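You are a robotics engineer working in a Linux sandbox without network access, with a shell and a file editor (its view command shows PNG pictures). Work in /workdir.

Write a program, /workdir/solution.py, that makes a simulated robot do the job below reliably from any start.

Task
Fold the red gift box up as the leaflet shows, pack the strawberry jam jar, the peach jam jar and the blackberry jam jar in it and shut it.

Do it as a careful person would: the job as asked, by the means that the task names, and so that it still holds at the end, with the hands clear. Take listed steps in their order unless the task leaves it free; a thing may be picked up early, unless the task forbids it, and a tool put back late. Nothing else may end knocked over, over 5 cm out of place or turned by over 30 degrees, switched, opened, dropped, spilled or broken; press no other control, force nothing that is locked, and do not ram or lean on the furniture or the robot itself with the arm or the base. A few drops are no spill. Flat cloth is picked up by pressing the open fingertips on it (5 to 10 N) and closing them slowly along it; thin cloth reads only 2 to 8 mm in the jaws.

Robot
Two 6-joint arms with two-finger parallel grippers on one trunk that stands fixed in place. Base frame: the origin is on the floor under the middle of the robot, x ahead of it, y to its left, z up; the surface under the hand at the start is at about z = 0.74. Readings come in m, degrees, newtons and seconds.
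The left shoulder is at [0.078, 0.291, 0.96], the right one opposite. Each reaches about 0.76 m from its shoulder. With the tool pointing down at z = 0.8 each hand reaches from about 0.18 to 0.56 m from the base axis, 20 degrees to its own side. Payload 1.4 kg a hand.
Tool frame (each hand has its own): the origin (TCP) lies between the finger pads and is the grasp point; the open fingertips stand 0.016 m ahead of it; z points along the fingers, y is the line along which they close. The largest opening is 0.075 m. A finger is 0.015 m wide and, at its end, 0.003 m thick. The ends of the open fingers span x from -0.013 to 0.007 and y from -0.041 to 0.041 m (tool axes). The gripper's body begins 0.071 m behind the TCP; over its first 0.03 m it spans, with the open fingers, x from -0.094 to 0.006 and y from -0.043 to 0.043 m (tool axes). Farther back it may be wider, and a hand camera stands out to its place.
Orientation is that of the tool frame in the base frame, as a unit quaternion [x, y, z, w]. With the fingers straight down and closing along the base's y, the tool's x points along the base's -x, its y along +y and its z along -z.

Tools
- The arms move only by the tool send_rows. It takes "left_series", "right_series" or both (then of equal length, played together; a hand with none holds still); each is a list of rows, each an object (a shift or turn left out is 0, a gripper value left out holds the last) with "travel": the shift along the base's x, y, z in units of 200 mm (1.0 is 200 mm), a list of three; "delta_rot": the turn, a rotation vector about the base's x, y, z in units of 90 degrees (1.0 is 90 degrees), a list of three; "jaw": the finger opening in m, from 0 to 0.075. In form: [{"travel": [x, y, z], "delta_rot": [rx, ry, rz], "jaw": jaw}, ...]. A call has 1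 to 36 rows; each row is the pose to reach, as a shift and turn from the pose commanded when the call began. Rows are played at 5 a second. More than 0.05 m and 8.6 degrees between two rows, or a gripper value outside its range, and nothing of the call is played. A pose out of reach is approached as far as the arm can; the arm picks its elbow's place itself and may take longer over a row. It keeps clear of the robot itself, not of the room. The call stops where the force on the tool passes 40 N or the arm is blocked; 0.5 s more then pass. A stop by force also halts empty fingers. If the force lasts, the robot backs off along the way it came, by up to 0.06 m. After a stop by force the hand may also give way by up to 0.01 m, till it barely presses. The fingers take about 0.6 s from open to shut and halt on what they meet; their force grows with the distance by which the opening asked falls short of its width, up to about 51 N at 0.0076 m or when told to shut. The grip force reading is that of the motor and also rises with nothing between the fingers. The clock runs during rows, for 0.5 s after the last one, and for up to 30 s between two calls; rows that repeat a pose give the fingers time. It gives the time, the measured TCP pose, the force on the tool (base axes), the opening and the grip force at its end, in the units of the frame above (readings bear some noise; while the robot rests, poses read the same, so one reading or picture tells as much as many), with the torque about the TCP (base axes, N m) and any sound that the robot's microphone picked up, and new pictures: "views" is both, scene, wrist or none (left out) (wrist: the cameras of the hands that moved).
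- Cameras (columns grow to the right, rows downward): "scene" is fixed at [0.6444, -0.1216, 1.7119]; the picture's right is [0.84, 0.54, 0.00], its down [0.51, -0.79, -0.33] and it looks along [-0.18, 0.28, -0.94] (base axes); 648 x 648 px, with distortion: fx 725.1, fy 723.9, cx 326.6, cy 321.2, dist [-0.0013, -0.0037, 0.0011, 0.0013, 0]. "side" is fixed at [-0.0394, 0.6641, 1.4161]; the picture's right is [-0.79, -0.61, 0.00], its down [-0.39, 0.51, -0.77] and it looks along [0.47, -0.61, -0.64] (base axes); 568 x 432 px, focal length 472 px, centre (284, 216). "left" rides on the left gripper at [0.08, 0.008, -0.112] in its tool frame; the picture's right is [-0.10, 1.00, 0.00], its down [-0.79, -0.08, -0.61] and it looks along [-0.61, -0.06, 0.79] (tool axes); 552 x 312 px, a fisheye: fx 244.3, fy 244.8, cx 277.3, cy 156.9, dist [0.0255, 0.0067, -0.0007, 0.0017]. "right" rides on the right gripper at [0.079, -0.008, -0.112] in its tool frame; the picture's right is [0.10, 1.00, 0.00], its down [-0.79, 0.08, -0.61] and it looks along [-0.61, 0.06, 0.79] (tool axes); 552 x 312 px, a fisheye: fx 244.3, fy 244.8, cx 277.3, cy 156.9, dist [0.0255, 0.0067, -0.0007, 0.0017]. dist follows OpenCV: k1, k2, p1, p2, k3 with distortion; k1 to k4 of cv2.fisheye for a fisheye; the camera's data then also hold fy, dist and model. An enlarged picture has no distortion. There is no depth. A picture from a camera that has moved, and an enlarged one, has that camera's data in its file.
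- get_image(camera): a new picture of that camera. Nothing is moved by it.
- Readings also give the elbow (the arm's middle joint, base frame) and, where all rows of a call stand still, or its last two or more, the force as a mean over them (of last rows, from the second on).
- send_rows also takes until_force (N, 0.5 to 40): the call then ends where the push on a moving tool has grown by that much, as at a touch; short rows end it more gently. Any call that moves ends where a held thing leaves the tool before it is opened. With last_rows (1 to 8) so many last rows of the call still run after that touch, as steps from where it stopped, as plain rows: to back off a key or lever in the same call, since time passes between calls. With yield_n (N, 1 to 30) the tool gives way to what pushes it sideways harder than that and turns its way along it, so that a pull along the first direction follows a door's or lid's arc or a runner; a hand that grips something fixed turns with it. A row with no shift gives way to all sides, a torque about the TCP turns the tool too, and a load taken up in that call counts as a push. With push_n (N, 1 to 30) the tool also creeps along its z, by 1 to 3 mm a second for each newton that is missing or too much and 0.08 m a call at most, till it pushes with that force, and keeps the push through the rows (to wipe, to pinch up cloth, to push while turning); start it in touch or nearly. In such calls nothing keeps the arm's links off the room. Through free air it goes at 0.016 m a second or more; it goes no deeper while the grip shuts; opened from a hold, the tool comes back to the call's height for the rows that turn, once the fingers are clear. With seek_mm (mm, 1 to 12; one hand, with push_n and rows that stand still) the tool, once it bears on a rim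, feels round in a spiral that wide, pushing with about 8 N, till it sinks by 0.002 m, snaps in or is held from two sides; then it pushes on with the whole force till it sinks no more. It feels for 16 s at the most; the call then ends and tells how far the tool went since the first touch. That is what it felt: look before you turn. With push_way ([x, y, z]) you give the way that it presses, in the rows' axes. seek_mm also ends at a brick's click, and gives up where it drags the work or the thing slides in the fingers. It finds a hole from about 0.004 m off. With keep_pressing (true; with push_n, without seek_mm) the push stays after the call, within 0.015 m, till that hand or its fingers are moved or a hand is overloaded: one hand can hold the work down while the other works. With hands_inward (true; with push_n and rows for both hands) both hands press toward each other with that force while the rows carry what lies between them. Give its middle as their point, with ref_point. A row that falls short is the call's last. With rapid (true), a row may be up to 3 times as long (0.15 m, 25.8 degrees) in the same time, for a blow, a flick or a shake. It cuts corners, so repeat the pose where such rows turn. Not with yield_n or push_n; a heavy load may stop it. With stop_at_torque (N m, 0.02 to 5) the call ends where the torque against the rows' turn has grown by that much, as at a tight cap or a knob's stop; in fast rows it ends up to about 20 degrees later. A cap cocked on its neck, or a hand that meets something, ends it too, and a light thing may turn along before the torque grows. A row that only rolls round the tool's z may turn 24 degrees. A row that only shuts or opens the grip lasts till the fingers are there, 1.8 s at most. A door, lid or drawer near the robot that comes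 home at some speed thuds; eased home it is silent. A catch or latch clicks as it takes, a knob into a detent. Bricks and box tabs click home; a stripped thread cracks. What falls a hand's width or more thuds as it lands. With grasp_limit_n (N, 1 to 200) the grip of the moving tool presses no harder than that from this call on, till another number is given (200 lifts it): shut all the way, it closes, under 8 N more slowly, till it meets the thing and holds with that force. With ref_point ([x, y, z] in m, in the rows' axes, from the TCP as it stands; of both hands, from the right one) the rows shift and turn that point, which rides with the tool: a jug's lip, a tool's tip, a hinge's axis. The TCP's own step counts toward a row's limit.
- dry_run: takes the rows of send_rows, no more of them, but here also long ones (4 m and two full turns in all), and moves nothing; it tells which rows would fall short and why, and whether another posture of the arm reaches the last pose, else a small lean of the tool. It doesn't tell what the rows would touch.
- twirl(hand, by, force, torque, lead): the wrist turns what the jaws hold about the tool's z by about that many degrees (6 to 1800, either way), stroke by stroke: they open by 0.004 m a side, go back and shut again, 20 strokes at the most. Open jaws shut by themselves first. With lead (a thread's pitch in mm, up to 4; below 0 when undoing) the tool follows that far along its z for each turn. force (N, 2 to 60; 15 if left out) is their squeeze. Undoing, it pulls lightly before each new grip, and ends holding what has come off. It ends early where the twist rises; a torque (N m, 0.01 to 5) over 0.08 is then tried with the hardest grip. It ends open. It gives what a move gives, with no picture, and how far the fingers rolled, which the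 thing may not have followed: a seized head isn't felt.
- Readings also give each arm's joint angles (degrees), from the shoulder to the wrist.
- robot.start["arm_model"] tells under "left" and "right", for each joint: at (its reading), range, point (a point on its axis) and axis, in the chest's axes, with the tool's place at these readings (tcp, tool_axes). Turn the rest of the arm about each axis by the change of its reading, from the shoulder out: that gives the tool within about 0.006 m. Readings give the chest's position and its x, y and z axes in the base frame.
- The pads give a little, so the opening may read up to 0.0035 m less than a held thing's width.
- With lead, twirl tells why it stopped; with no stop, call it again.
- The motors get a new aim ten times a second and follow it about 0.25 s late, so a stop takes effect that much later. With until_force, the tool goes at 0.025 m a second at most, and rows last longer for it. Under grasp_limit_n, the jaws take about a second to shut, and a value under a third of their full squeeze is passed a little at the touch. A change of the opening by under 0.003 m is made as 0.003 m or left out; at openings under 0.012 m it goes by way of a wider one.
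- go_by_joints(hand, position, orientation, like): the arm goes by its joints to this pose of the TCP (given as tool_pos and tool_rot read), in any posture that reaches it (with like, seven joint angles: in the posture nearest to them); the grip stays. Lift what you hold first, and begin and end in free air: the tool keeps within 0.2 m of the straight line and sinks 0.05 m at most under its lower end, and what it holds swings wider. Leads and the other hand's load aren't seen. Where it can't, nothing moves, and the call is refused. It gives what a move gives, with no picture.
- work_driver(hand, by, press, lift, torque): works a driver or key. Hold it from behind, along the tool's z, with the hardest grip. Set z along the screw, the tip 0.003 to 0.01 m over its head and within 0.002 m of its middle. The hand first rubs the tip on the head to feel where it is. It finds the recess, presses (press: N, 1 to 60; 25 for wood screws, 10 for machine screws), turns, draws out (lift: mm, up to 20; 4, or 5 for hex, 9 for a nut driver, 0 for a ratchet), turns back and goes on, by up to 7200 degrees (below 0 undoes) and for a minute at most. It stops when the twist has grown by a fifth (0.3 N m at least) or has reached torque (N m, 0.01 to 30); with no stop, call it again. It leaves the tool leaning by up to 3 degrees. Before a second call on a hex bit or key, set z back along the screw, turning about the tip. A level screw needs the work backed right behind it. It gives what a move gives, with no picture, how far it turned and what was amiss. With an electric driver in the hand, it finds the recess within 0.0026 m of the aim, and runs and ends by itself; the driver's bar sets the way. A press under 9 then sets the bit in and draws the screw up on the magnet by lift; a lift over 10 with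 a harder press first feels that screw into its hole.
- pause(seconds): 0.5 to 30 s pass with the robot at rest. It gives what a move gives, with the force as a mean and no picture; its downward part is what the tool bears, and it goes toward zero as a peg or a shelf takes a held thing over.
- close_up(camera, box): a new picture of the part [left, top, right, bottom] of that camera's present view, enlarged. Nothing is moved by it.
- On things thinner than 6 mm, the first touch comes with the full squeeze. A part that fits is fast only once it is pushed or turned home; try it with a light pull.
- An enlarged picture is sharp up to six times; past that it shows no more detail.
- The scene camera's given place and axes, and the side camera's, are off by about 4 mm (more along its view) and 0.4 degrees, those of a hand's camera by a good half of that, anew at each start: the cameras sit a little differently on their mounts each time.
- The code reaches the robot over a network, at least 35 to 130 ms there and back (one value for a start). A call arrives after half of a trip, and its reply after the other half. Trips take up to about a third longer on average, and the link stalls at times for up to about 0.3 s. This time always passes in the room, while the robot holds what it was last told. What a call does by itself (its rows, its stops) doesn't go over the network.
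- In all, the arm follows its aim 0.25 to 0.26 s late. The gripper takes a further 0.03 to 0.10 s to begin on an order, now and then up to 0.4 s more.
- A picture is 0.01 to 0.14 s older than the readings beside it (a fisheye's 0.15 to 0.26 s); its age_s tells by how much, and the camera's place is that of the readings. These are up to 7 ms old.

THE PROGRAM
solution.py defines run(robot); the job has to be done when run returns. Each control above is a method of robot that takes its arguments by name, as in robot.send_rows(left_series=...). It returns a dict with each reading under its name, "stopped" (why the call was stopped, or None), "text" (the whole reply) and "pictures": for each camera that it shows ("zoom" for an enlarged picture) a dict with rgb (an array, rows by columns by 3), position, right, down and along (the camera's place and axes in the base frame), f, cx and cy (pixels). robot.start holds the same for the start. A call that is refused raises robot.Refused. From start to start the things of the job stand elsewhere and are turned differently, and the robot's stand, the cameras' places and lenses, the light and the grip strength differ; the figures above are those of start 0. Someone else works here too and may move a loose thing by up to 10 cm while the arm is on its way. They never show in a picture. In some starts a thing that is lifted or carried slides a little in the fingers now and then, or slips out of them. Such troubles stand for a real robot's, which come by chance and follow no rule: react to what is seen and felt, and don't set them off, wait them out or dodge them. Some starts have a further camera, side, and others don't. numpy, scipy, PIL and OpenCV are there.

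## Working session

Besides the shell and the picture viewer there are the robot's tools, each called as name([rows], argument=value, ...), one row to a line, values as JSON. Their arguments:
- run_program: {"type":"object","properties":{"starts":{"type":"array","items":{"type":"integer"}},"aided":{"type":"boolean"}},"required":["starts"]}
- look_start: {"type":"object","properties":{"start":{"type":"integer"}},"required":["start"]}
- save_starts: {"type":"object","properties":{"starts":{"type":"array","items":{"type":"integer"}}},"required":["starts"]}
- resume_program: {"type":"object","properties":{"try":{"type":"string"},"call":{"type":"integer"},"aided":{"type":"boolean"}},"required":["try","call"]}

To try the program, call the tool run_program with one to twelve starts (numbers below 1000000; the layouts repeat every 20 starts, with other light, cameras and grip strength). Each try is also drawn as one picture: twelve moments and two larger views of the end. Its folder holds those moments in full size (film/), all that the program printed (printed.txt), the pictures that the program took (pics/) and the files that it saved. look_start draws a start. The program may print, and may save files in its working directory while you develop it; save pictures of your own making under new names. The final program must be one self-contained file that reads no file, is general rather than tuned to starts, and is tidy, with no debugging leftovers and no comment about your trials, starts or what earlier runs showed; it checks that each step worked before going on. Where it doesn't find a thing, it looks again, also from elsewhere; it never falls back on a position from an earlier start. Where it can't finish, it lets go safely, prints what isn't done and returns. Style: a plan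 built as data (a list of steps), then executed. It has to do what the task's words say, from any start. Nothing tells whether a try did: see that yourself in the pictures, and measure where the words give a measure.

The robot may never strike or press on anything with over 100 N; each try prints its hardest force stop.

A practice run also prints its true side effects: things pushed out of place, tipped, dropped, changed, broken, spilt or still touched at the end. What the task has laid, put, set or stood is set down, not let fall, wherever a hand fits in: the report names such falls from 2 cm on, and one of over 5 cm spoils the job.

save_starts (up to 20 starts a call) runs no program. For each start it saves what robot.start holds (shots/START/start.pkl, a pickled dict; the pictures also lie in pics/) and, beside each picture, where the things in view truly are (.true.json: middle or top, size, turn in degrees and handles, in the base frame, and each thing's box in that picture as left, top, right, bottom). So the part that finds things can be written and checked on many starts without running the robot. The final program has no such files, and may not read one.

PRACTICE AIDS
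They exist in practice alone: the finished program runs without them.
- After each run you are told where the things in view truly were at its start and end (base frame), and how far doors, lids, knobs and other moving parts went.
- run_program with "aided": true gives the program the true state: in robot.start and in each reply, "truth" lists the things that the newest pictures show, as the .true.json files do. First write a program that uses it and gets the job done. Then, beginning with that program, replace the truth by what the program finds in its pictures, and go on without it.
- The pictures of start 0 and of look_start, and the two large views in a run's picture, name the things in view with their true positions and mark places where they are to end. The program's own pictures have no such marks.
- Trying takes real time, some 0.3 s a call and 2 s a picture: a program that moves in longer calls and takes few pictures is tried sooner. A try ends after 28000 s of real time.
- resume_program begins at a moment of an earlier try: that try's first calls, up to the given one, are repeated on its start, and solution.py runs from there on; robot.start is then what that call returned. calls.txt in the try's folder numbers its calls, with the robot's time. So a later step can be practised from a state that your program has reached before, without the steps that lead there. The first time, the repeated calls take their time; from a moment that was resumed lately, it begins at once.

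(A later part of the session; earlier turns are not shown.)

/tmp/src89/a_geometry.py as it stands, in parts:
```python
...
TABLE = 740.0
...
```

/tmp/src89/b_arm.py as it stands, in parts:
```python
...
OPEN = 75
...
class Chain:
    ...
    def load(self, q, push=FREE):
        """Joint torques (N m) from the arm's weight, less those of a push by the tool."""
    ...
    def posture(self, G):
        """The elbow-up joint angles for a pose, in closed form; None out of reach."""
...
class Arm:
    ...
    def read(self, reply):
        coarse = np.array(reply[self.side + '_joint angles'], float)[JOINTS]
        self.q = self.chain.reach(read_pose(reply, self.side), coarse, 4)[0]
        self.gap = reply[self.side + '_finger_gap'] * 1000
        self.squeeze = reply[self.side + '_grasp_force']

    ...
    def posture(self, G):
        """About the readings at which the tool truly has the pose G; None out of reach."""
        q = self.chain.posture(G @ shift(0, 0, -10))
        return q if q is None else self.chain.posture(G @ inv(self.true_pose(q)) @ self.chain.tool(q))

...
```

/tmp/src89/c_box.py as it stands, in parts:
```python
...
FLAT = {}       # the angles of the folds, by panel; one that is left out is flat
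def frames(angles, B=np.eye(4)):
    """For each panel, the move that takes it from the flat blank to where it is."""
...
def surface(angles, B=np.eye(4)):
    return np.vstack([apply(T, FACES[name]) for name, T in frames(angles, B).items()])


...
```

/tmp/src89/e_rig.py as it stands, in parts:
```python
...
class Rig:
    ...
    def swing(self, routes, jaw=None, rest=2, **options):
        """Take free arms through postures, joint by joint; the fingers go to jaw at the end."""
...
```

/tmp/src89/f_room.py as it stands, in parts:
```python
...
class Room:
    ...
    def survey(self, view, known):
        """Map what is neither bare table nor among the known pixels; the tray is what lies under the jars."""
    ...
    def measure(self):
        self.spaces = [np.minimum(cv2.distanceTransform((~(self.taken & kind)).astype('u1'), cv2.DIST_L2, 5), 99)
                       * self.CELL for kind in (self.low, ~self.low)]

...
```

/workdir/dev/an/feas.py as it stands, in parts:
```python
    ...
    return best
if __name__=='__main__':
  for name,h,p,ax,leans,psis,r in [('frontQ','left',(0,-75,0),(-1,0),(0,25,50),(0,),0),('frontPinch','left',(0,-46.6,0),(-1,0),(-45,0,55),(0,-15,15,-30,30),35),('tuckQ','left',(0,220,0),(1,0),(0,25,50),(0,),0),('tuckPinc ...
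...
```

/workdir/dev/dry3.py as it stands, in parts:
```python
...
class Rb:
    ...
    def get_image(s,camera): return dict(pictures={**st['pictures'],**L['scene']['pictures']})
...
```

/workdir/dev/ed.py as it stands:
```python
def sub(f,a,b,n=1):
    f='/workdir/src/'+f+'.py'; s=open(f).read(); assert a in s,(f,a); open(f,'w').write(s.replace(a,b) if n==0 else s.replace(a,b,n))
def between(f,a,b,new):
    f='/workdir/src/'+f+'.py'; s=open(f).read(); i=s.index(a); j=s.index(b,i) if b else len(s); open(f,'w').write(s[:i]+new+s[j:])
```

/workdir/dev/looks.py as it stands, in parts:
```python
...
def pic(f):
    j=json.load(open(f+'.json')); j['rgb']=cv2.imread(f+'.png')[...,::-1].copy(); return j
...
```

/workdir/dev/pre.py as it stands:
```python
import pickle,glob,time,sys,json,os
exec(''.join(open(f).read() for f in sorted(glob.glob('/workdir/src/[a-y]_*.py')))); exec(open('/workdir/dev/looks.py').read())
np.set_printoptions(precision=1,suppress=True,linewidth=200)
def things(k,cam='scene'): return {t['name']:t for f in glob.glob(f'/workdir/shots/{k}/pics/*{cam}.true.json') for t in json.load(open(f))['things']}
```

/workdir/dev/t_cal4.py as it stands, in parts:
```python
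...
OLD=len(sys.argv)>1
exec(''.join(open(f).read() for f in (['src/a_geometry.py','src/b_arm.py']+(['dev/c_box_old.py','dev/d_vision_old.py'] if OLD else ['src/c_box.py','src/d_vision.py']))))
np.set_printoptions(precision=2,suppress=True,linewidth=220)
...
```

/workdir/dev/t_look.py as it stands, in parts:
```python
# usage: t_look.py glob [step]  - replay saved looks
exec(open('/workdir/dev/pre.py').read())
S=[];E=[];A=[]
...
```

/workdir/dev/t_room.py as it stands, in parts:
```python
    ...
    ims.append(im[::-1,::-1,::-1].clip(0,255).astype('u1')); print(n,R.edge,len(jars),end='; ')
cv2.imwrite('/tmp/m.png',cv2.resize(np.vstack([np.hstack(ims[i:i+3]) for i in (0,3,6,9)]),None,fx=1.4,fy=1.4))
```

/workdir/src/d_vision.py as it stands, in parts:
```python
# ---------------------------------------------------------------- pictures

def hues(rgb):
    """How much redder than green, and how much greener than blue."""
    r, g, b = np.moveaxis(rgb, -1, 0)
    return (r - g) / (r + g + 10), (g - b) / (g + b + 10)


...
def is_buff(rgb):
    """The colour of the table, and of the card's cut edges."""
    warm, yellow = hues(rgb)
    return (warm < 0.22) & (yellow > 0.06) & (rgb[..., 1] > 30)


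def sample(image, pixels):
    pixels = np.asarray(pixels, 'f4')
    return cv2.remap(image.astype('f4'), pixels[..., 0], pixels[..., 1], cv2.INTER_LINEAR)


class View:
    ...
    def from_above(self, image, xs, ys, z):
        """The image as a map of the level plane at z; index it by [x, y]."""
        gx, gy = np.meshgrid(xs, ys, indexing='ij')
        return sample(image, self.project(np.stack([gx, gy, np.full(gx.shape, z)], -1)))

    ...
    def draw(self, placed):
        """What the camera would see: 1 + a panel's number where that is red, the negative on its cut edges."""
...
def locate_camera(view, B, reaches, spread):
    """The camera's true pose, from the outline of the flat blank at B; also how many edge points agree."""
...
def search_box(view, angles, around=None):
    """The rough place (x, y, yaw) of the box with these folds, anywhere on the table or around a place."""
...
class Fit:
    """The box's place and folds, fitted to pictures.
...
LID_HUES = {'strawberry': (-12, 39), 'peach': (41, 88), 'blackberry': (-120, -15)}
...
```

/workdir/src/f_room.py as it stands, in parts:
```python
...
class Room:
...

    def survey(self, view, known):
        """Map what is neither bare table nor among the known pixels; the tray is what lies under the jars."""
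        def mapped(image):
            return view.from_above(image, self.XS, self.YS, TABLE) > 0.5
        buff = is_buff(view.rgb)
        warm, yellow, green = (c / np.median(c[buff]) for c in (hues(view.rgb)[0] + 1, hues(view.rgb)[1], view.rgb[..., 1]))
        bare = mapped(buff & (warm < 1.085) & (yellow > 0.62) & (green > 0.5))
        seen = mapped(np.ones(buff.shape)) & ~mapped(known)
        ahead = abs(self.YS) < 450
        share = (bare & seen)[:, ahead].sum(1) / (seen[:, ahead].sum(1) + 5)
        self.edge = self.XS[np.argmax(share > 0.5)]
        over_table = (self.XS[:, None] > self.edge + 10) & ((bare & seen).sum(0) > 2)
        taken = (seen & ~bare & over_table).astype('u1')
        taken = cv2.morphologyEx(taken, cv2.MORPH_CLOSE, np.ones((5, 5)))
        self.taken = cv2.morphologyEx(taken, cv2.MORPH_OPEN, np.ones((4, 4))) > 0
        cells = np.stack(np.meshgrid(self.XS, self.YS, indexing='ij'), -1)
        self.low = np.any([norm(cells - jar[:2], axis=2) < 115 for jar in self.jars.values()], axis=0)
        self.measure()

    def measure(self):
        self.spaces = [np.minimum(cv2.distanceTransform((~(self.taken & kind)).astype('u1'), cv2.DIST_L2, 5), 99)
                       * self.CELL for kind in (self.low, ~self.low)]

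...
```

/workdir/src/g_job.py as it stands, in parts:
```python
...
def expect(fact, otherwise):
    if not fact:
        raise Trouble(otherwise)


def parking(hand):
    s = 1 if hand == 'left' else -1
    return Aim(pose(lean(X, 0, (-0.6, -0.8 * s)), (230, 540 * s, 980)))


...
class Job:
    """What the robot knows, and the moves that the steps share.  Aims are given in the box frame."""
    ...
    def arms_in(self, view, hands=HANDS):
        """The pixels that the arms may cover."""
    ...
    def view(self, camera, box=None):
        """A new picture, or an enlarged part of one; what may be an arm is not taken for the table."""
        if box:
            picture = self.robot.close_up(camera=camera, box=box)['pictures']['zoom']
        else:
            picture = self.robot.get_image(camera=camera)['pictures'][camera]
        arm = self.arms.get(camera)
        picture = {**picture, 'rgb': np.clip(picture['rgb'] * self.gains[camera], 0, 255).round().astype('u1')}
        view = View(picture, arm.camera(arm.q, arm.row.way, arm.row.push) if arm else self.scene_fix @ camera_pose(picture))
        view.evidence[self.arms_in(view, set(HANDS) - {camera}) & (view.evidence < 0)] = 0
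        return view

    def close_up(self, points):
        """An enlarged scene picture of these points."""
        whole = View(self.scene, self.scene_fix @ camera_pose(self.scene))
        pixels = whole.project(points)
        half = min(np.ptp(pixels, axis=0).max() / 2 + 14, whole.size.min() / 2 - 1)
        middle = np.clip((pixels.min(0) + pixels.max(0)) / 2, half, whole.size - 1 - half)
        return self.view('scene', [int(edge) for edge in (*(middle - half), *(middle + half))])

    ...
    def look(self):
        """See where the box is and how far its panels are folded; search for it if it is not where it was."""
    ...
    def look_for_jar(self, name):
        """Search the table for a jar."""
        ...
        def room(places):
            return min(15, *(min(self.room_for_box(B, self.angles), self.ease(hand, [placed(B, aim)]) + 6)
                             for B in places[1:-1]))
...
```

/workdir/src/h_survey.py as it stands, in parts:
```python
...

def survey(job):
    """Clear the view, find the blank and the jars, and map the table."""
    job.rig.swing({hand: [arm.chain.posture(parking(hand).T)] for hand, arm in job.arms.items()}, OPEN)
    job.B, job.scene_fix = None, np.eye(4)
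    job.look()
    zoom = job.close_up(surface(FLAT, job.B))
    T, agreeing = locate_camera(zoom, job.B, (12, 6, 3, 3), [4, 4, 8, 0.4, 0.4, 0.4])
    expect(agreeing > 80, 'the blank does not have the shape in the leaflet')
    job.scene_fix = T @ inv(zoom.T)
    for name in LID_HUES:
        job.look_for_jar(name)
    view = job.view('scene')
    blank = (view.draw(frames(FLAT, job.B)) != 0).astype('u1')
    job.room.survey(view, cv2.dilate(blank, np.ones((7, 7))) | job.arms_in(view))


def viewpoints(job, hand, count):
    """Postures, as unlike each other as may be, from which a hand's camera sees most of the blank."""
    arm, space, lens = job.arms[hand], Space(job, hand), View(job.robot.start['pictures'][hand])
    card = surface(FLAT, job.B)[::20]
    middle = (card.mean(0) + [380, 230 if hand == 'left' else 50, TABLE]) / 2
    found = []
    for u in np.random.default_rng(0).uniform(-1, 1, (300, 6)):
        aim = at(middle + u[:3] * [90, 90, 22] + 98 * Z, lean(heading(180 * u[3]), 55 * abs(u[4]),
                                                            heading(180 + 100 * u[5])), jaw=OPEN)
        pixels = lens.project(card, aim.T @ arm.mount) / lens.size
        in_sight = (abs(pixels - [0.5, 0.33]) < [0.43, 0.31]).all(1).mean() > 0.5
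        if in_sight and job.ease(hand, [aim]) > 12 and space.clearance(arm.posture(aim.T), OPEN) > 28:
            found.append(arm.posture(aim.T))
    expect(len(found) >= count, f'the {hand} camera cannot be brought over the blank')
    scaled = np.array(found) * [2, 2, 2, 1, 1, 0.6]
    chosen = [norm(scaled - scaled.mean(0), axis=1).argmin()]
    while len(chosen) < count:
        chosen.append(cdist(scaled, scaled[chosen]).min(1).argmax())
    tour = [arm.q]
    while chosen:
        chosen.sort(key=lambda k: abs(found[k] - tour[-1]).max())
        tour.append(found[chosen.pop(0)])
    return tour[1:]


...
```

```bash
cd /workdir; cat > dev/t_room2.py <<'E'
exec(open('/workdir/dev/pre.py').read())
def job_for(d):
    n=int(d.split('start')[1]); st=pickle.load(open(f'/workdir/shots/{n%20}/start.pkl','rb'))
    st=dict(st); st['pictures']={c:pic(f'{d}/pics/000_{c}') for c in ('scene','left','right')}
    class R: start=st; Refused=KeyboardInterrupt
    job=Job(R); P=pic(f'{d}/pics/002_scene')
    R.get_image=lambda camera:dict(pictures=dict(scene=P))
    for h,a in job.arms.items(): a.q=a.chain.posture(parking(h).T)
    v=job.view('scene'); place=search_box(v,FLAT); job.B=Fit([v],place,{},{},{}).B
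    job.room.jars={k:np.array(t['centre'])*1000+17.5*Z for k,t in things(n%20).items() if 'jam' in k}
    return n,job,v
if __name__=='__main__':
  ims=[]
  for d in sorted(glob.glob('/workdir/runs/089_start*')):
    n,job,v=job_for(d); R=job.room
    blank=(v.draw(frames(FLAT,job.B))!=0).astype('u1')
    R.survey(v,cv2.dilate(blank,np.ones((7,7)))|job.arms_in(v))
    im=v.from_above(v.rgb,R.XS,R.YS,TABLE); im[R.taken&R.low]+=[0,0,120]; im[R.taken&~R.low]+=[0,120,120]; im[R.XS==R.edge]=255
    im=np.ascontiguousarray(im[::-1,::-1,::-1].clip(0,255).astype('u1')); cv2.putText(im,str(n),(3,12),0,0.4,(255,255,255)); ims.append(im); print(n,R.edge,end='; ')
  cv2.imwrite('/tmp/m.png',cv2.resize(np.vstack([np.hstack(ims[i:i+3]) for i in (0,3,6,9)]),None,fx=1.6,fy=1.6))
E
python3 dev/t_room2.py; cat runs/089_start26/pics/002_scene.json | head -c 600
```

```text
21 180; 23 225; 24 230; 25 170; 26 180; 28 235; 29 180; 32 165; 34 225; 35 170; 38 225; 39 235; {"position": [0.0577, 0.6681, 1.5476], "right": [-0.7908, -0.6121, 0.0], "down": [-0.4395, 0.5678, -0.696], "along": [0.426, -0.5503, -0.7181], "f": 534.8, "cx": 326.6, "cy": 321.2, "fy": 533.9, "dist": [-0.0013, -0.0037, 0.0011, 0.0013, 0], "model": "radial", "age_s": 0.019}
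```

View /tmp/m.png

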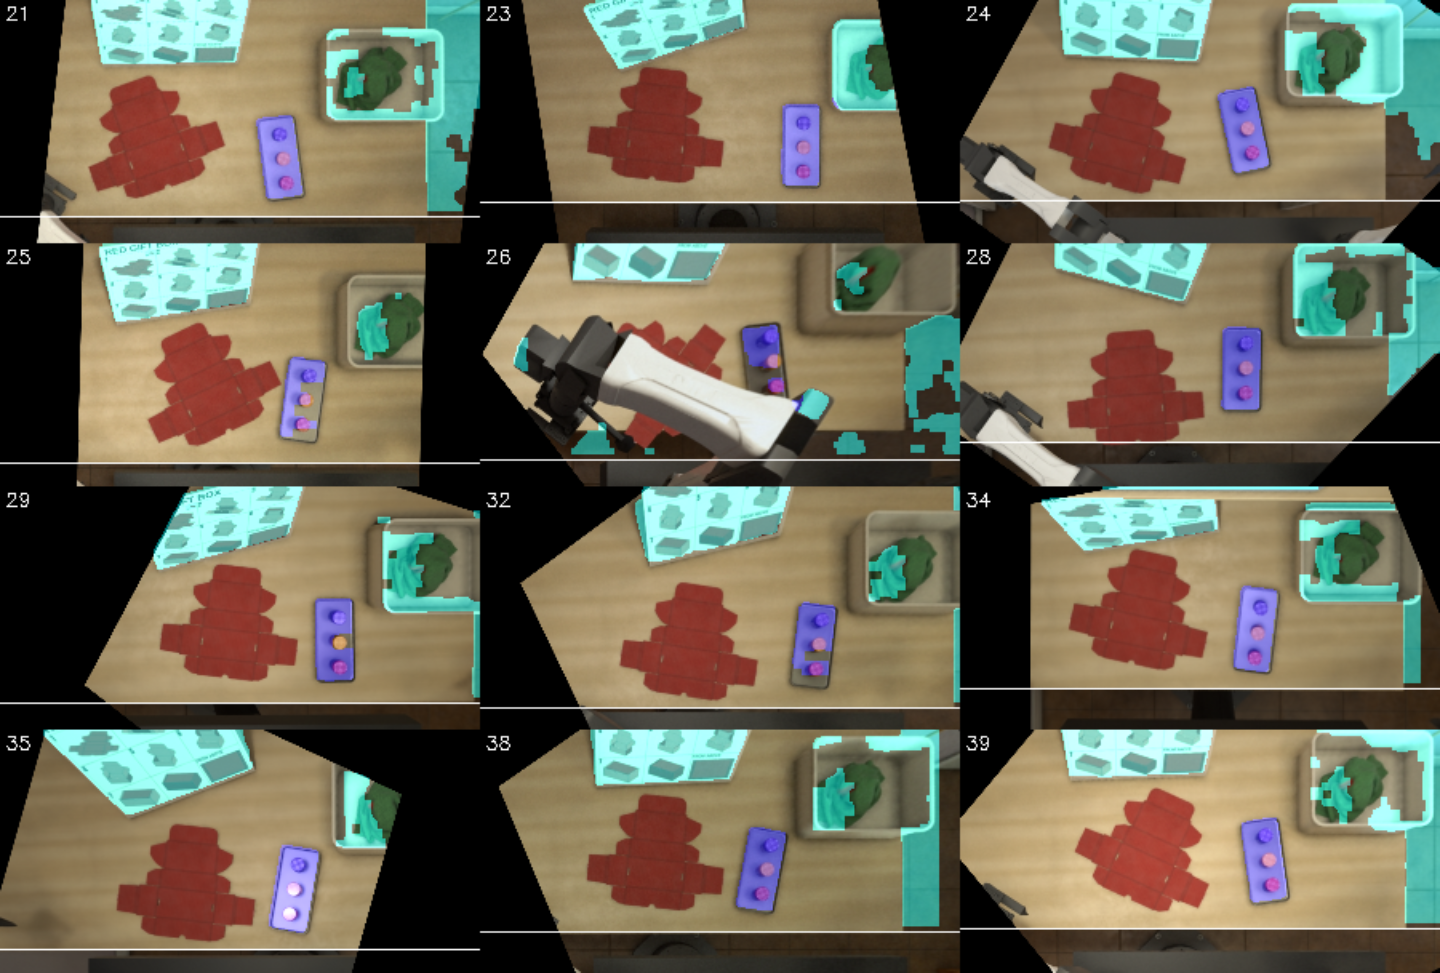

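```bash
cd /workdir; python3 - <<'E'
exec(open('dev/pre.py').read())
for n,t in things(16).items():
    if 'gift box' not in n: print(n,{k:v for k,v in t.items() if k!='name'})
import collections
for k in list(range(20))+list(range(100,140)):
    p=pickle.load(open(f'/workdir/shots/{k}/start.pkl','rb'))['pictures']['scene']
    if p['position'][0]<0.25: print(k,p['position'],round(p['f']),end='; ')
E
```

```text
strawberry jam jar {'centre': [0.463, -0.161, 0.761], 'size': [0.042, 0.042, 0.035], 'yaw': -98.0, 'tilt': 0, 'foot_top_z': [0.744, 0.779], 'box': [440, 263, 467, 293]}
peach jam jar {'centre': [0.538, -0.172, 0.761], 'size': [0.042, 0.042, 0.035], 'yaw': -98.0, 'tilt': 0, 'foot_top_z': [0.744, 0.779], 'box': [416, 228, 442, 257]}
blackberry jam jar {'centre': [0.612, -0.182, 0.761], 'size': [0.042, 0.042, 0.035], 'yaw': -98.0, 'tilt': 0, 'foot_top_z': [0.744, 0.779], 'box': [392, 194, 418, 223]}
1 [ 0.1 -0.1  1.8] 637; 4 [0.2 0.3 1.8] 596; 7 [0.1 0.4 2. ] 769; 13 [0.1 0.3 2.2] 755; 14 [0.  0.5 2.1] 798; 16 [0.2 0.3 2.1] 860; 18 [0.2 0.3 1.7] 544; 19 [0.2 0.4 1.7] 519; 101 [0.2 0.4 1.8] 558; 104 [0.1 0.3 2.1] 753; 106 [0.1 0.2 2.2] 641; 110 [0.2 0.4 1.7] 570; 117 [0.2 0.2 2.1] 866; 119 [0.2 0.3 1.8] 538; 121 [ 0.1 -0.1  1.8] 649; 125 [0.2 0.3 1.7] 514; 126 [ 0.1 -0.2  1.8] 723; 127 [0.1 0.4 2. ] 777; 130 [0.2 0.2 1.8] 534; 133 [0.2 0.3 1.8] 604; 
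```

```bash
cd /workdir; python3 - <<'E'
exec(open('dev/ed.py').read())
between('f_room',"    def survey(self, view, known):","    def measure(self):",'''    def survey(self, sights):
        """Map what shows in some view and is bare table in none; the tray is what lies under the jars.

        Each sight is a view and its pixels that tell nothing.
        """
        bare = seen = np.zeros(self.taken.shape, bool)
        for view, hidden in sights:
            buff, (warm, yellow) = is_buff(view.rgb) & ~hidden, hues(view.rgb)
            warm, yellow, green = (c / np.median(c[buff]) for c in (warm + 1, yellow, view.rgb[..., 1]))
            plain = buff & (warm < 1.085) & (yellow > 0.62) & (green > 0.5)
            bare, seen = (old | (view.from_above(image, self.XS, self.YS, TABLE) > 0.5)
                          for old, image in ((bare, plain), (seen, ~hidden)))
        ahead = abs(self.YS - 50) < 400
        share = bare[:, ahead].sum(1) / (seen[:, ahead].sum(1) + 5)
        self.edge = self.XS[np.argmax(share > 0.6)]
        over_table = (self.XS[:, None] > self.edge + 10) & (bare.sum(0) > 2)
        taken = cv2.morphologyEx((seen & ~bare & over_table).astype('u1'), cv2.MORPH_CLOSE, np.ones((5, 5)))
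        cells = np.stack(np.meshgrid(self.XS, self.YS, indexing='ij'), -1)
        from_jars = np.min([norm(cells - jar[:2], axis=2) for jar in self.jars.values()], axis=0)
        self.taken = (cv2.morphologyEx(taken, cv2.MORPH_OPEN, np.ones((4, 4))) > 0) | (from_jars < 52)
        self.low = from_jars < 115
        self.measure()

''')
sub('g_job','''        if box:
            picture = self.robot.close_up(camera=camera, box=box)['pictures']['zoom']
        else:
            picture = self.robot.get_image(camera=camera)['pictures'][camera]
        arm = self.arms.get(camera)
''','''        if box:
            return self.view_of(camera, self.robot.close_up(camera=camera, box=box)['pictures']['zoom'])
        return self.view_of(camera, self.robot.get_image(camera=camera)['pictures'][camera])

    def view_of(self, camera, picture):
        arm = self.arms.get(camera)
''')
sub('g_job','''        """A new picture, or an enlarged part of one; what may be an arm is not taken for the table."""''','''        """A new picture, or an enlarged part of one."""''')
sub('g_job','''    def view_of(self, camera, picture):
''','''    def view_of(self, camera, picture):
        """The picture with its colours balanced; what may be an arm is not taken for the table."""
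''')
between('h_survey',"def survey(job):","def viewpoints",'''def survey(job):
    """Clear the view, find the blank and the jars, and map the table."""
    first = job.view('scene')
    sights = [(first, job.arms_in(first))]
    job.rig.swing({hand: [arm.chain.posture(parking(hand).T)] for hand, arm in job.arms.items()}, OPEN)
    job.B, job.scene_fix = None, np.eye(4)
    job.look()
    zoom = job.close_up(surface(FLAT, job.B))
    T, agreeing = locate_camera(zoom, job.B, (12, 6, 3, 3), [4, 4, 8, 0.4, 0.4, 0.4])
    expect(agreeing > 80, 'the blank does not have the shape in the leaflet')
    job.scene_fix = T @ inv(zoom.T)
    for name in LID_HUES:
        job.look_for_jar(name)
    view = job.view('scene')
    sights.append((view, job.arms_in(view)))
    blank = cv2.dilate((view.draw(frames(FLAT, job.B)) != 0).astype('u1'), np.ones((7, 7))) > 0
    job.room.survey([(view, arms | blank) for view, arms in sights])


''')
E
cat > dev/t_room2.py <<'E'
exec(open('/workdir/dev/pre.py').read())
def job_for(d):
    n=int(d.split('start')[1]); st=pickle.load(open(f'/workdir/shots/{n%20}/start.pkl','rb'))
    st=dict(st); st['pictures']={c:pic(f'{d}/pics/000_{c}') for c in ('scene','left','right')}
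    class R: start=st; Refused=KeyboardInterrupt
    job=Job(R); P=pic(sorted(glob.glob(f'{d}/pics/*scene.png'))[1][:-4])
    f=job.view_of('scene',st['pictures']['scene']); S=[(f,job.arms_in(f))]
    for h,a in job.arms.items(): a.q=a.chain.posture(parking(h).T)
    v=job.view_of('scene',P); place=search_box(v,FLAT); job.B=Fit([v],place,{},{},{}).B; S.append((v,job.arms_in(v)))
    job.room.jars={k:np.array(t['centre'])*1000+17.5*Z for k,t in things(n%20).items() if 'jam' in k}
    return n,job,S
if __name__=='__main__':
  ims=[]
  for d in sorted(glob.glob('/workdir/runs/%s_start*'%sys.argv[1])):
    n,job,S=job_for(d); R=job.room; v=S[1][0]
    blank=cv2.dilate((v.draw(frames(FLAT,job.B))!=0).astype('u1'),np.ones((7,7)))>0
    R.survey([(w,a|blank) for w,a in S]); v=S[n==26 and 0 or n!=26][0]
    im=v.from_above(v.rgb,R.XS,R.YS,TABLE); im[R.taken&R.low]+=[0,0,120]; im[R.taken&~R.low]+=[0,120,120]; im[R.XS==R.edge]=255
    im=np.ascontiguousarray(im[::-1,::-1,::-1].clip(0,255).astype('u1')); cv2.putText(im,str(n),(3,12),0,0.4,(255,255,255)); ims.append(im); print(n,R.edge,end='; ')
  cv2.imwrite('/tmp/m%s.png'%sys.argv[1],cv2.resize(np.vstack([np.hstack(ims[i:i+3]) for i in (0,3,6,9)]),None,fx=1.4,fy=1.4))
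E
python3 dev/t_room2.py 089; python3 dev/t_room2.py 066
```

```text
21 180; 23 225; 24 230; 25 170; 26 275; 28 235; 29 180; 32 165; 34 225; 35 170; 38 225; 39 235; 0 220; 1 185; 10 180; 11 165; 13 230; 16 330; 17 145; 19 220; 2 280; 6 280; 7 170; 9 180; 
```

View /tmp/m089.png

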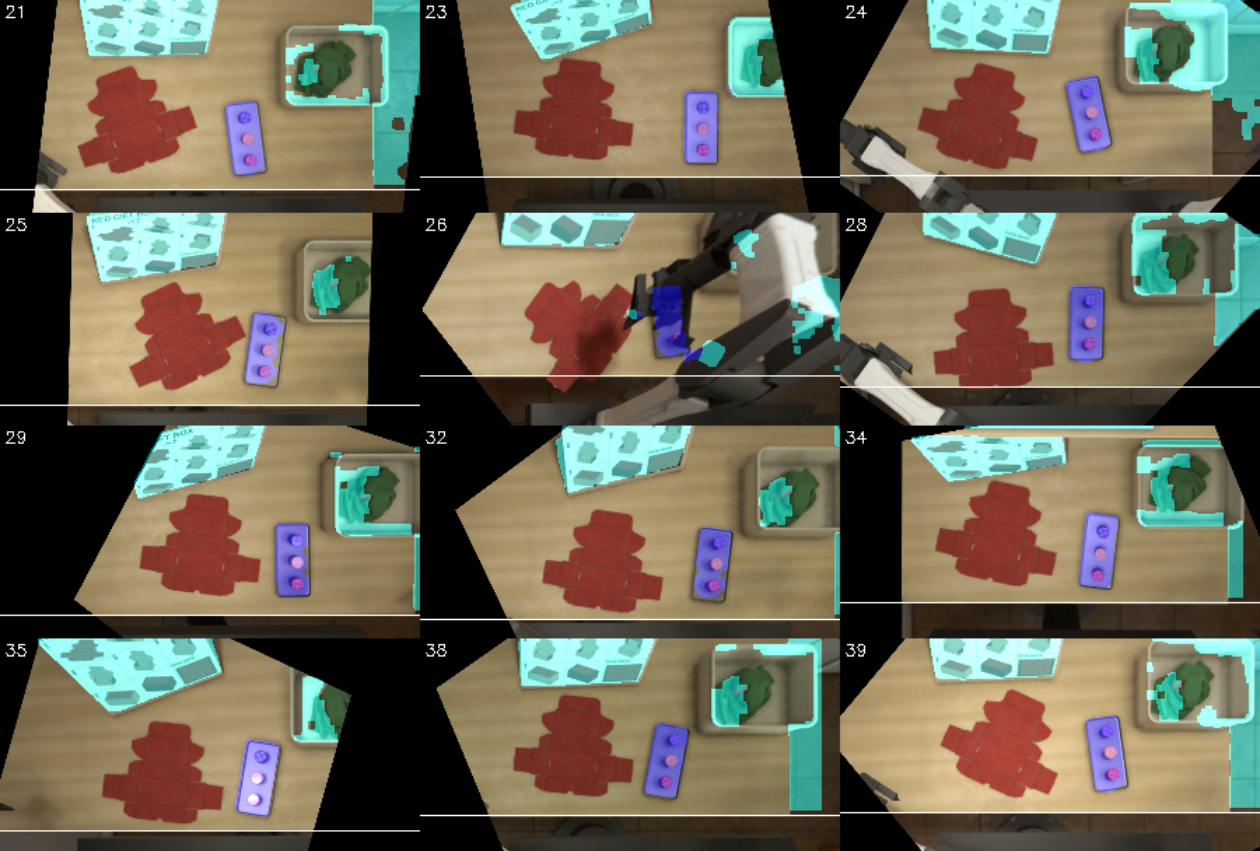

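View /tmp/m066.png

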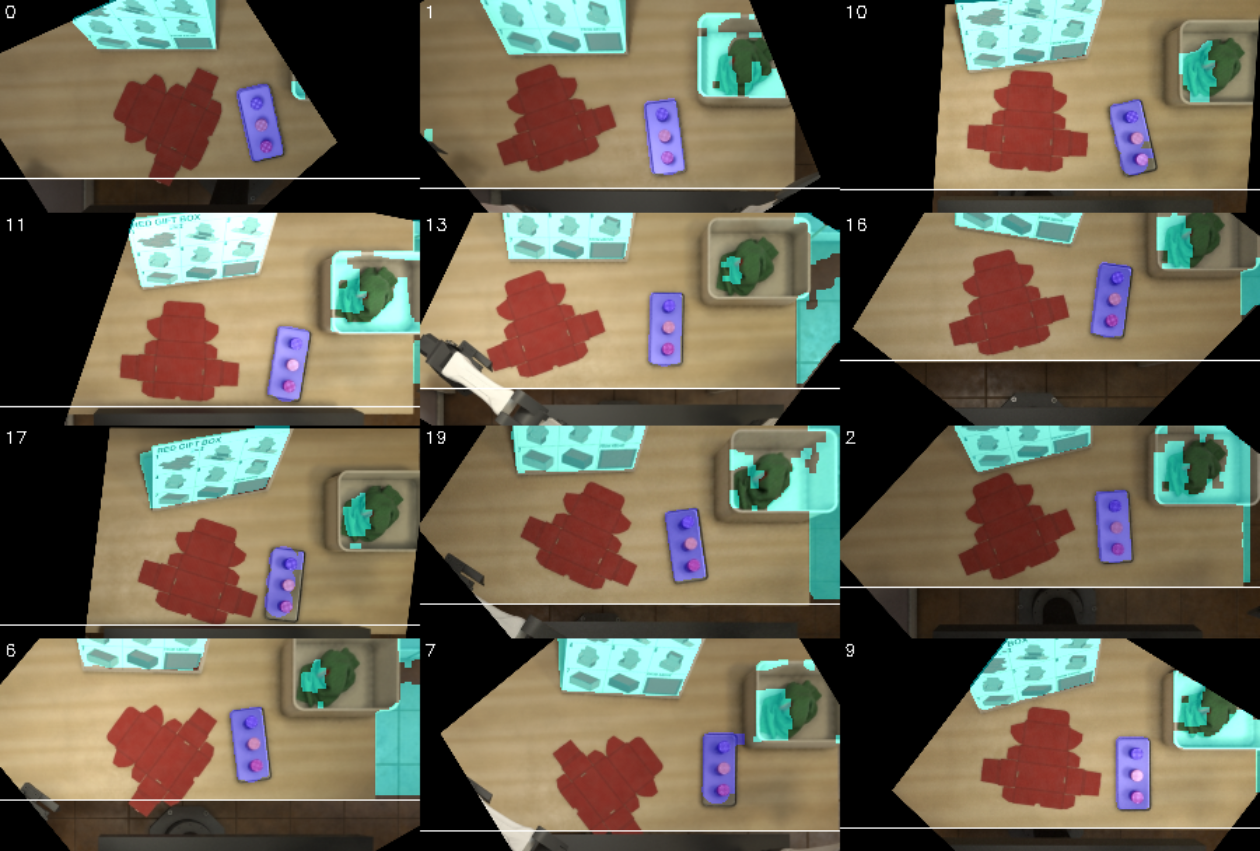

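```bash
cd /workdir; python3 - <<'E'
exec(open('dev/ed.py').read())
sub('f_room',"plain = buff & (warm < 1.085) &","plain = buff & (abs(warm - 1) < 0.085) &")
sub('h_survey',"""    blank = cv2.dilate((view.draw(frames(FLAT, job.B)) != 0).astype('u1'), np.ones((7, 7))) > 0
    job.room.survey([(view, arms | blank) for view, arms in sights])
""","""    blank = widened(view.draw(frames(FLAT, job.B)) != 0, 3)
    job.room.survey([(view, widened(arms, 24) | blank) for view, arms in sights])
""")
sub('d_vision',"def sample(image, pixels):","""def widened(mask, pixels):
    return cv2.dilate(mask.astype('u1'), np.ones((2 * pixels + 1, 2 * pixels + 1))) > 0


def sample(image, pixels):""")
E
sed -i 's/(w,a|blank)/(w,widened(a,24)|blank)/' dev/t_room2.py; python3 dev/t_room2.py 089; python3 -c "
import cv2; m=cv2.imread('/tmp/m089.png'); cv2.imwrite('/tmp/m.png',m[213:426])"; grep -n "^##\|TROUBLE\|UNFIN\|click" runs/089_start32/log.txt | cut -c1-220
```

```text
21 180; 23 225; 24 230; 25 170; 26 275; 28 235; 29 185; 32 165; 34 225; 35 170; 38 225; 39 235; 1:## 0 find the blank and the jars False
9:## 0 calibrate the right arm [305. 146. -99.]
10:## 0 calibrate the left arm [305. 146. -99.]
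12:## 1 move the box to where the hands can work on it [305. 146. -99.]
52:## 1 lift the front wall off the table [379. 224.  -5.]
71:## 1 fold the front wall up [379. 222.  -5.]
85:## 2 move the box to where the hands can work on it [382. 224.  -5.]
90:## 2 lift the tuck flap off the table [394. 160. -24.]
109:## 2 fold the back wall up [395. 161. -24.]
126:## 3 move the box to where the hands can work on it [395. 161. -24.]
131:## 3 lift the right side flap off the table [384. 220. -90.]
148:## 3 lift the left side flap off the table [384. 217. -90.]
165:## 3 fold the right back ear in [384. 221. -90.]
177:## 3 fold the right front ear in [385. 221. -90.]
183:## 3 crease the right side flap [386. 221. -89.]
197:## 4 move the box to where the hands can work on it [386. 222. -89.]
203:## 4 fold the left back ear in [384. 203. -89.]
216:## 4 fold the left front ear in [387. 203. -90.]
224:## 4 crease the left side flap [387. 202. -90.]
240:## 5 roll the left side wall in and lock it [387. 202. -90.]
278:TROUBLE the tab did not click build_side/lock_side/expect
281:UNFINISHED {'front': 73, 'tuck': 20, 'back': 70, 'lid': 1, 'innerR': 16, 'innerL': 57, 'back earR': 86, 'front earR': 92, 'outerR': 18, 'topR': 54, 'back earL': 82, 'front earL': 88, 'outerL': 55, 'topL': 56}
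283:## 5 roll the left side wall in and lock it [377. 202. -90.]
306:   !! {'heard': 'click'}
312:## 5 roll the right side wall in and lock it [373. 202. -91.]
325:   !! {'heard': 'click'}
330:## 6 move the box to where the hands can work on it [370. 202. -91.]
340:## 6 take the strawberry jam jar [385. 110. -88.]
348:## 6 stand the strawberry jam jar in the box [385. 110. -88.]
359:## 6 take the peach jam jar [380. 109. -88.]
366:## 6 stand the peach jam jar in the box [380. 109. -88.]
376:## 6 take the blackberry jam jar [385. 110. -88.]
383:## 6 stand the blackberry jam jar in the box [385. 110. -88.]
393:## 7 move the box to where the hands can work on it [385. 110. -88.]
403:## 7 fold the right lid wing [408. 155. -80.]
415:## 7 fold the left lid wing [408. 154. -80.]
431:## 8 tuck the lid in [407. 154. -81.]
447:## 9 take the hands away [410. 154. -80.]
```

View /tmp/m.png

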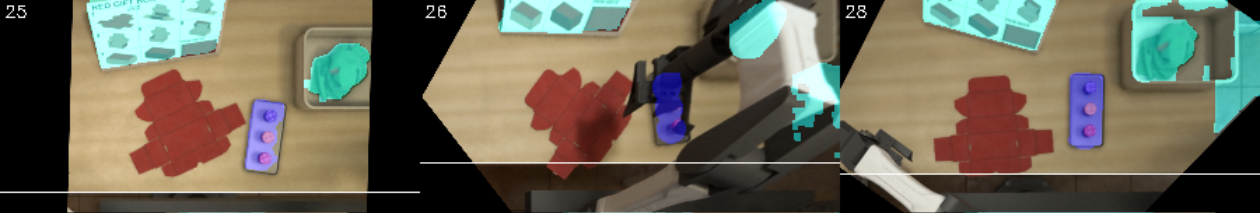

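```bash
cd /workdir; sed -n 71,85p runs/089_start32/log.txt | cut -c1-200; echo ...; sed -n 224,330p runs/089_start32/log.txt | cut -c1-200
```

```text
## 1 fold the front wall up [379. 222.  -5.]
142 239s approach/travel l(17,-115,60) e(-0,-1,-1) g20.0
145 241s raise_front/take l(22,-104,34) e(-1,1,-2) g20.0
146 242s raise_front/take l(35,-79,15) e(-2,1,0) g20.0
147 244s raise_front/take l(36,-77,23) e(-0,-2,-2) g12.1 box 1,1,-0,4,1
148 246s take/pinch l(35,-77,28) e(2,1,4) g2.6 S30 front=38 box 4,4,-0,1,1
150 255s action/raise_front l(34,-17,21) e(0,3,3) g3.1 S29 frontearR=-28 front=150 frontearL=-28 box 3,5,1,0,0
151 262s action/raise_front l(35,-48,41) e(2,1,3) g2.9 S26 frontearR=-12 front=88 frontearL=-12 box 4,2,-0,1,0
152 263s raise_front/release l(35,-48,41) e(0,0,1) g2.9 S26 box 4,2,-0,1,0
153 265s raise_front/release l(36,-47,42) e(1,1,1) g27.7 front=83 box 4,2,-0,1,0
156 266s action/raise_front l(36,-51,37) e(-1,1,-1) g12.3
157 268s raise_front/pinch l(35,-52,37) e(-1,1,-1) g2.6 S31 box 0,2,0,1,0
158 269s action/raise_front l(36,-53,37) e(-1,-0,-0) g2.6 S31 front=78
MARK  159 270.5
## 2 move the box to where the hands can work on it [382. 224.  -5.]
...
## 4 crease the left side flap [387. 202. -90.]
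330 609s approach/travel l(-205,-27,58) e(1,-0,-1) g60.1
333 611s action/crease_top l(-190,-19,37) e(0,-0,0) g60.1
334 612s action/crease_top l(-180,-15,20) e(0,-2,0) g60.1
335 617s action/crease_top l(-70,-11,108) e(-4,1,-1) g60.1 outerL=64 innerL=51 topL=11
336 622s action/crease_top l(-138,-7,42) e(-3,-0,-2) g7.9 outerL=38 innerL=19 topL=-1
337 623s crease_top/settle l(-137,-8,43) e(-2,-0,-1) g7.9
338 624s crease_top/settle l(-136,-8,43) e(-1,-0,-0) g7.9 outerL=40 innerL=17
339 625s action/crease_top l(-137,-8,42) e(-0,-0,-0) g2.4 S38 outerL=41 innerL=6 topL=-0
340 627s crease_top/pinch l(-137,-8,42) e(-0,-0,-0) g2.4 S38
341 628s crease_top/pinch l(-136,-7,43) e(0,0,0) g8.8 outerL=40 innerL=15
342 635s crease_top/pinch l(-137,-7,43) e(-0,0,0) g2.4 S29 outerL=42 innerL=6 topL=-2
343 639s action/crease_top l(-148,-7,6) e(1,0,2) g2.6 S30 outerL=-0 innerL=11 topL=94
344 642s action/crease_top l(-134,-5,29) e(-5,-0,1) g29.7 outerL=18 innerL=20 topL=49
345 643s action/crease_top l(-131,-33,107) e(4,4,0) g29.7
MARK  348 645.3
## 5 roll the left side wall in and lock it [387. 202. -90.]
349 648s stand_by/travel l(-214,12,150) e(0,1,0) g29.7
350 649s let_go/release r(52,-47,34) e(-0,2,-0) g2.4 S60 box -2,1,-0,1,0
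351 651s let_go/release r(52,-47,34) e(-0,2,0) g27.5 front=83 box -2,1,-0,0,0
352 653s approach/let_go r(80,-49,80) e(-1,-1,-0) g27.5 box -2,1,-0,0,0
353 656s approach/travel r(140,112,100) e(3,3,-9) g62.5 box -2,1,-0,0,0
356 659s build_side/hold_lid r(64,103,74) e(-1,0,-1) g62.5
357 662s build_side/hold_lid r(61,83,91) e(1,3,-0) g13.6 back=66 box -1,-7,-4,0,0
358 664s hold_lid/pinch r(62,75,94) e(-0,1,3) g2.2 S31 outerR=18 back=71 lid=6 box 1,-4,-1,1,1
359 666s build_side/hold_lid r(61,48,98) e(-2,-2,5) g2.2 S31 back=87 box 2,-5,-0,1,0
360 669s approach/travel l(-135,-18,94) e(-0,-1,-1) g74.8 box 2,-5,-0,1,0
   LOOK 362 [0.5 0.2 0.2] 0.89 topL:48+15 calls 2
363 673s build_side/roll_side l(-117,-6,22) e(-1,-3,-1) g74.8 frontearL=102 wingL=-2
364 676s build_side/roll_side l(-77,-6,85) e(3,-3,1) g74.8 frontearL=93 outerL=89 backearL=89
365 678s build_side/roll_side l(-81,-5,63) e(3,-4,-4) g46.2 outerL=90 box 1,-2,1,1,0
366 681s build_side/roll_side l(-71,-8,51) e(3,-7,-4) g46.4 front=79 innerL=29 topL=69 box 1,-2,1,0,0
367 683s build_side/roll_side l(-71,-7,44) e(2,-6,-4) g42.7 innerL=39 topL=79 box 1,-2,1,0,0
368 684s build_side/roll_side l(-77,-3,36) e(2,-2,-0) g29.3 innerL=63 topL=83 wingL=-1 box 1,-2,1,0,0
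369 686s build_side/roll_side l(-83,-2,33) e(1,1,2) g18.9 innerL=81
370 688s lock_side/squeeze_side l(-87,-2,32) e(-2,2,5) g9.7 S60 frontearL=90 innerL=107 topL=74
371 689s lock_side/pinch l(-88,-1,32) e(-3,4,5) g11.7 S10 innerL=104 topL=76
372 692s build_side/lock_side l(-87,0,31) e(-2,4,4) g11.7 S11
   !! {'stopped': 'stopped in row 5 (left hand): the held thing left the tool; the commanded pose is now the measured one', 'stopped in row 5 (left hand)': 'the held thing left the tool; the commanded
374 694s build_side/lock_side r(60,49,98) e(-2,-4,4) g2.2 S31 box 1,-2,-0,0,0
375 696s build_side/lock_side l(-87,-22,16) e(1,-19,-12) g8.8 S27 r(-4,-1,0) box 1,-2,-0,0,0
375 696s build_side/lock_side l(-87,-22,16) e(1,-19,-12) g8.8 S27 r(-4,-1,0) box 1,-2,-0,0,0
376 698s lock_side/squeeze_side l(-87,-22,17) e(-2,-19,-11) g9.0 S59 r(-4,-3,2) innerL=102 topL=78
377 700s lock_side/pinch l(-87,-22,17) e(-2,-19,-10) g10.6 S7 r(-4,-2,2)
378 702s build_side/lock_side l(-87,-21,16) e(-1,-19,-12) g11.0 S7 r(-4,-2,2) topL=77 box 2,-2,-0,0,0
379 704s build_side/lock_side l(-87,-20,14) e(2,-20,-14) g10.3 S2 r(-4,-1,-0) innerL=104 topL=75 box 2,-2,1,0,0
380 706s lock_side/squeeze_side l(-87,-22,14) e(-1,-21,-13) g9.0 S60 r(-5,-3,2) innerL=102 topL=78 box 2,-2,1,1,0
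381 708s lock_side/pinch l(-88,-22,15) e(-2,-21,-12) g9.9 S14 r(-5,-2,2) innerL=104 topL=76 box 2,-2,1,1,0
382 710s build_side/lock_side l(-86,-22,13) e(-0,-21,-14) g10.3 S13 r(-5,-2,2) box 2,-2,1,0,0
383 712s build_side/lock_side l(-86,-21,12) e(3,-20,-16) g9.2 S8 r(-5,-1,0) box 2,-2,1,0,0
384 714s lock_side/squeeze_side l(-87,-22,14) e(-1,-21,-14) g8.8 S60 r(-5,-3,2) front=78 innerL=103 topL=78 box 2,-2,1,1,0
385 716s lock_side/pinch l(-88,-21,14) e(-2,-21,-13) g10.6 S9 r(-5,-2,2) innerL=106 topL=74 box 2,-2,1,1,1
386 718s build_side/lock_side l(-87,-22,13) e(0,-22,-15) g11.0 S8 r(-5,-2,2) box 3,-3,1,0,0
387 720s build_side/lock_side l(-87,-22,10) e(3,-25,-18) g10.1 S3 r(-6,-1,-0) innerL=109 topL=70 box 2,-6,1,0,0
TROUBLE the tab did not click build_side/lock_side/expect
390 725s recover/let_go l(-98,-39,102) e(2,-4,-3) g75.0 frontearL=85 outerL=52 innerL=62 topL=49 tuck=18 box -1,-8,1,0,0
391 729s recover/let_go r(149,89,124) e(-0,-0,-3) g42.2 front=73 backearL=84 box -1,-6,-0,0,0
UNFINISHED {'front': 73, 'tuck': 20, 'back': 70, 'lid': 1, 'innerR': 16, 'innerL': 57, 'back earR': 86, 'front earR': 92, 'outerR': 18, 'topR': 54, 'back earL': 82, 'front earL': 88, 'outerL': 55, 'to
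MARK  394 731.0
## 5 roll the left side wall in and lock it [377. 202. -90.]
396 735s stand_by/travel l(-214,9,150) e(0,-0,-0) g75.0 lid=3
398 737s approach/travel r(137,89,119) e(-1,1,-2) g49.3
401 740s build_side/hold_lid r(65,78,89) e(-0,-1,1) g49.3 back=69
402 742s build_side/hold_lid r(64,76,90) e(0,3,-0) g13.6
403 744s hold_lid/pinch r(64,74,91) e(-0,1,1) g2.4 S31 back=71 lid=5
404 746s build_side/hold_lid r(63,46,95) e(-1,-2,2) g2.4 S31 back=88 lid=4 box 0,-2,-0,1,0
405 749s approach/travel l(-133,-20,124) e(0,-1,-0) g75.0 box 0,-3,-0,0,0
   LOOK 407 [-0.2  0.   0.1] 0.88 innerL:62-12 calls 2
408 752s build_side/roll_side l(-105,-6,61) e(-1,-3,0) g75.0 outerL=51 backearL=84
409 754s build_side/roll_side l(-76,-6,88) e(3,-2,3) g75.0 frontearL=90 outerL=90 backearL=90
410 756s build_side/roll_side l(-82,-5,64) e(3,-4,-3) g45.8 outerL=89
411 759s build_side/roll_side l(-73,-9,51) e(2,-7,-5) g45.8 outerL=88
412 761s build_side/roll_side l(-72,-9,44) e(1,-7,-4) g42.9 innerL=68 topL=55
413 762s build_side/roll_side l(-79,-6,34) e(0,-4,-2) g30.4 frontearL=88 outerL=88 innerL=82 topL=67
414 764s build_side/roll_side l(-83,-3,31) e(1,-0,0) g18.0 frontearL=89 outerL=90 innerL=93 topL=73
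415 766s lock_side/squeeze_side l(-87,-3,31) e(-1,1,4) g9.7 S60 innerL=108 topL=72
416 767s lock_side/pinch l(-88,-2,31) e(-2,2,3) g11.7 S9 innerL=105 topL=75
417 770s build_side/lock_side l(-87,-1,30) e(-1,3,3) g11.9 S10 innerL=104 topL=77
   !! {'stopped': 'stopped in row 5 (left hand): the held thing left the tool; the commanded pose is now the measured one', 'stopped in row 5 (left hand)': 'the held thing left the tool; the commanded
419 772s build_side/lock_side r(63,46,95) e(-1,-3,2) g2.4 S31 innerL=102 topL=79 box 1,-2,1,0,0
420 773s build_side/lock_side l(-87,-23,14) e(2,-22,-14) g8.8 S26 r(-4,-1,0) box 1,-2,1,0,0
420 773s build_side/lock_side l(-87,-23,14) e(2,-22,-14) g8.8 S26 r(-4,-1,0) box 1,-2,1,0,0
   !! {'heard': 'click'}
421 775s lock_side/squeeze_side l(-87,-25,16) e(-1,-22,-11) g9.0 S60 r(-5,-3,2) innerL=100 topL=80 box 1,-1,-0,2,1
422 777s lock_side/pinch l(-88,-24,17) e(-2,-21,-11) g11.0 S8 r(-4,-1,2) box 1,-1,-0,2,1
423 778s build_side/lock_side l(-88,-24,17) e(-2,-21,-11) g10.3 S32 r(-4,-1,2) box 1,-1,-0,2,1
424 780s build_side/lock_side l(-88,-24,15) e(1,-20,-13) g8.8 S33 r(-4,-0,0) innerL=103 topL=78
MARK  425 780.5
## 5 roll the right side wall in and lock it [373. 202. -91.]
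426 785s approach/let_go r(147,54,130) e(0,-1,-2) g40.3 box 0,-3,-1,1,0
428 791s approach/travel r(132,-14,99) e(-1,1,0) g75.0 box 0,-4,-1,1,0
   LOOK 430 [0.2 0.4 0.7] 0.60 front:73+16 calls 2
431 794s build_side/roll_side r(115,-1,25) e(-1,-0,1) g75.0 frontearR=94
432 798s build_side/roll_side r(82,-2,81) e(-1,-2,-4) g75.0 frontearR=92 outerR=82 backearR=88 box -2,-0,-1,1,0
433 800s build_side/roll_side r(87,-7,59) e(1,-4,-8) g46.4 outerR=80 innerR=21 box -2,-0,-1,1,0
434 802s build_side/roll_side r(74,-8,52) e(-2,-5,-3) g46.4 outerR=86 topR=72 innerR=31 box -2,-0,-1,1,0
435 804s build_side/roll_side r(72,-6,46) e(-3,-3,-2) g43.8 frontearR=90 topR=82 innerR=37 box -3,-0,-1,1,0
436 806s build_side/roll_side r(76,-4,40) e(-6,-1,4) g29.9 outerR=90 topR=88 backearR=89 innerR=53 box -3,-0,-1,1,0
437 807s build_side/roll_side r(82,-4,38) e(-6,0,7) g20.0 innerR=70 box -4,-0,0,1,0
438 809s lock_side/squeeze_side r(86,-5,41) e(-9,3,14) g9.0 S60 r(0,3,0) outerR=90 topR=72 innerR=108 innerL=102 topL=79 box -10,2,1,2,1
439 810s lock_side/pinch r(87,-4,38) e(-8,2,11) g10.3 S8 topR=76 innerR=105 box -10,1,1,1,0
   !! {'heard': 'click'}
440 813s build_side/lock_side r(86,-5,35) e(-8,2,7) g11.0 S10 topR=80 innerR=101 box -10,1,1,1,0
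441 814s build_side/lock_side r(86,-5,34) e(-8,2,7) g10.1 S32 innerL=102 box -10,1,1,0,0
442 815s build_side/lock_side r(87,-3,33) e(-10,2,5) g9.0 S32 outerR=90 box -9,1,0,1,0
MARK  443 816.5
## 6 move the box to where the hands can work on it [370. 202. -91.]
```

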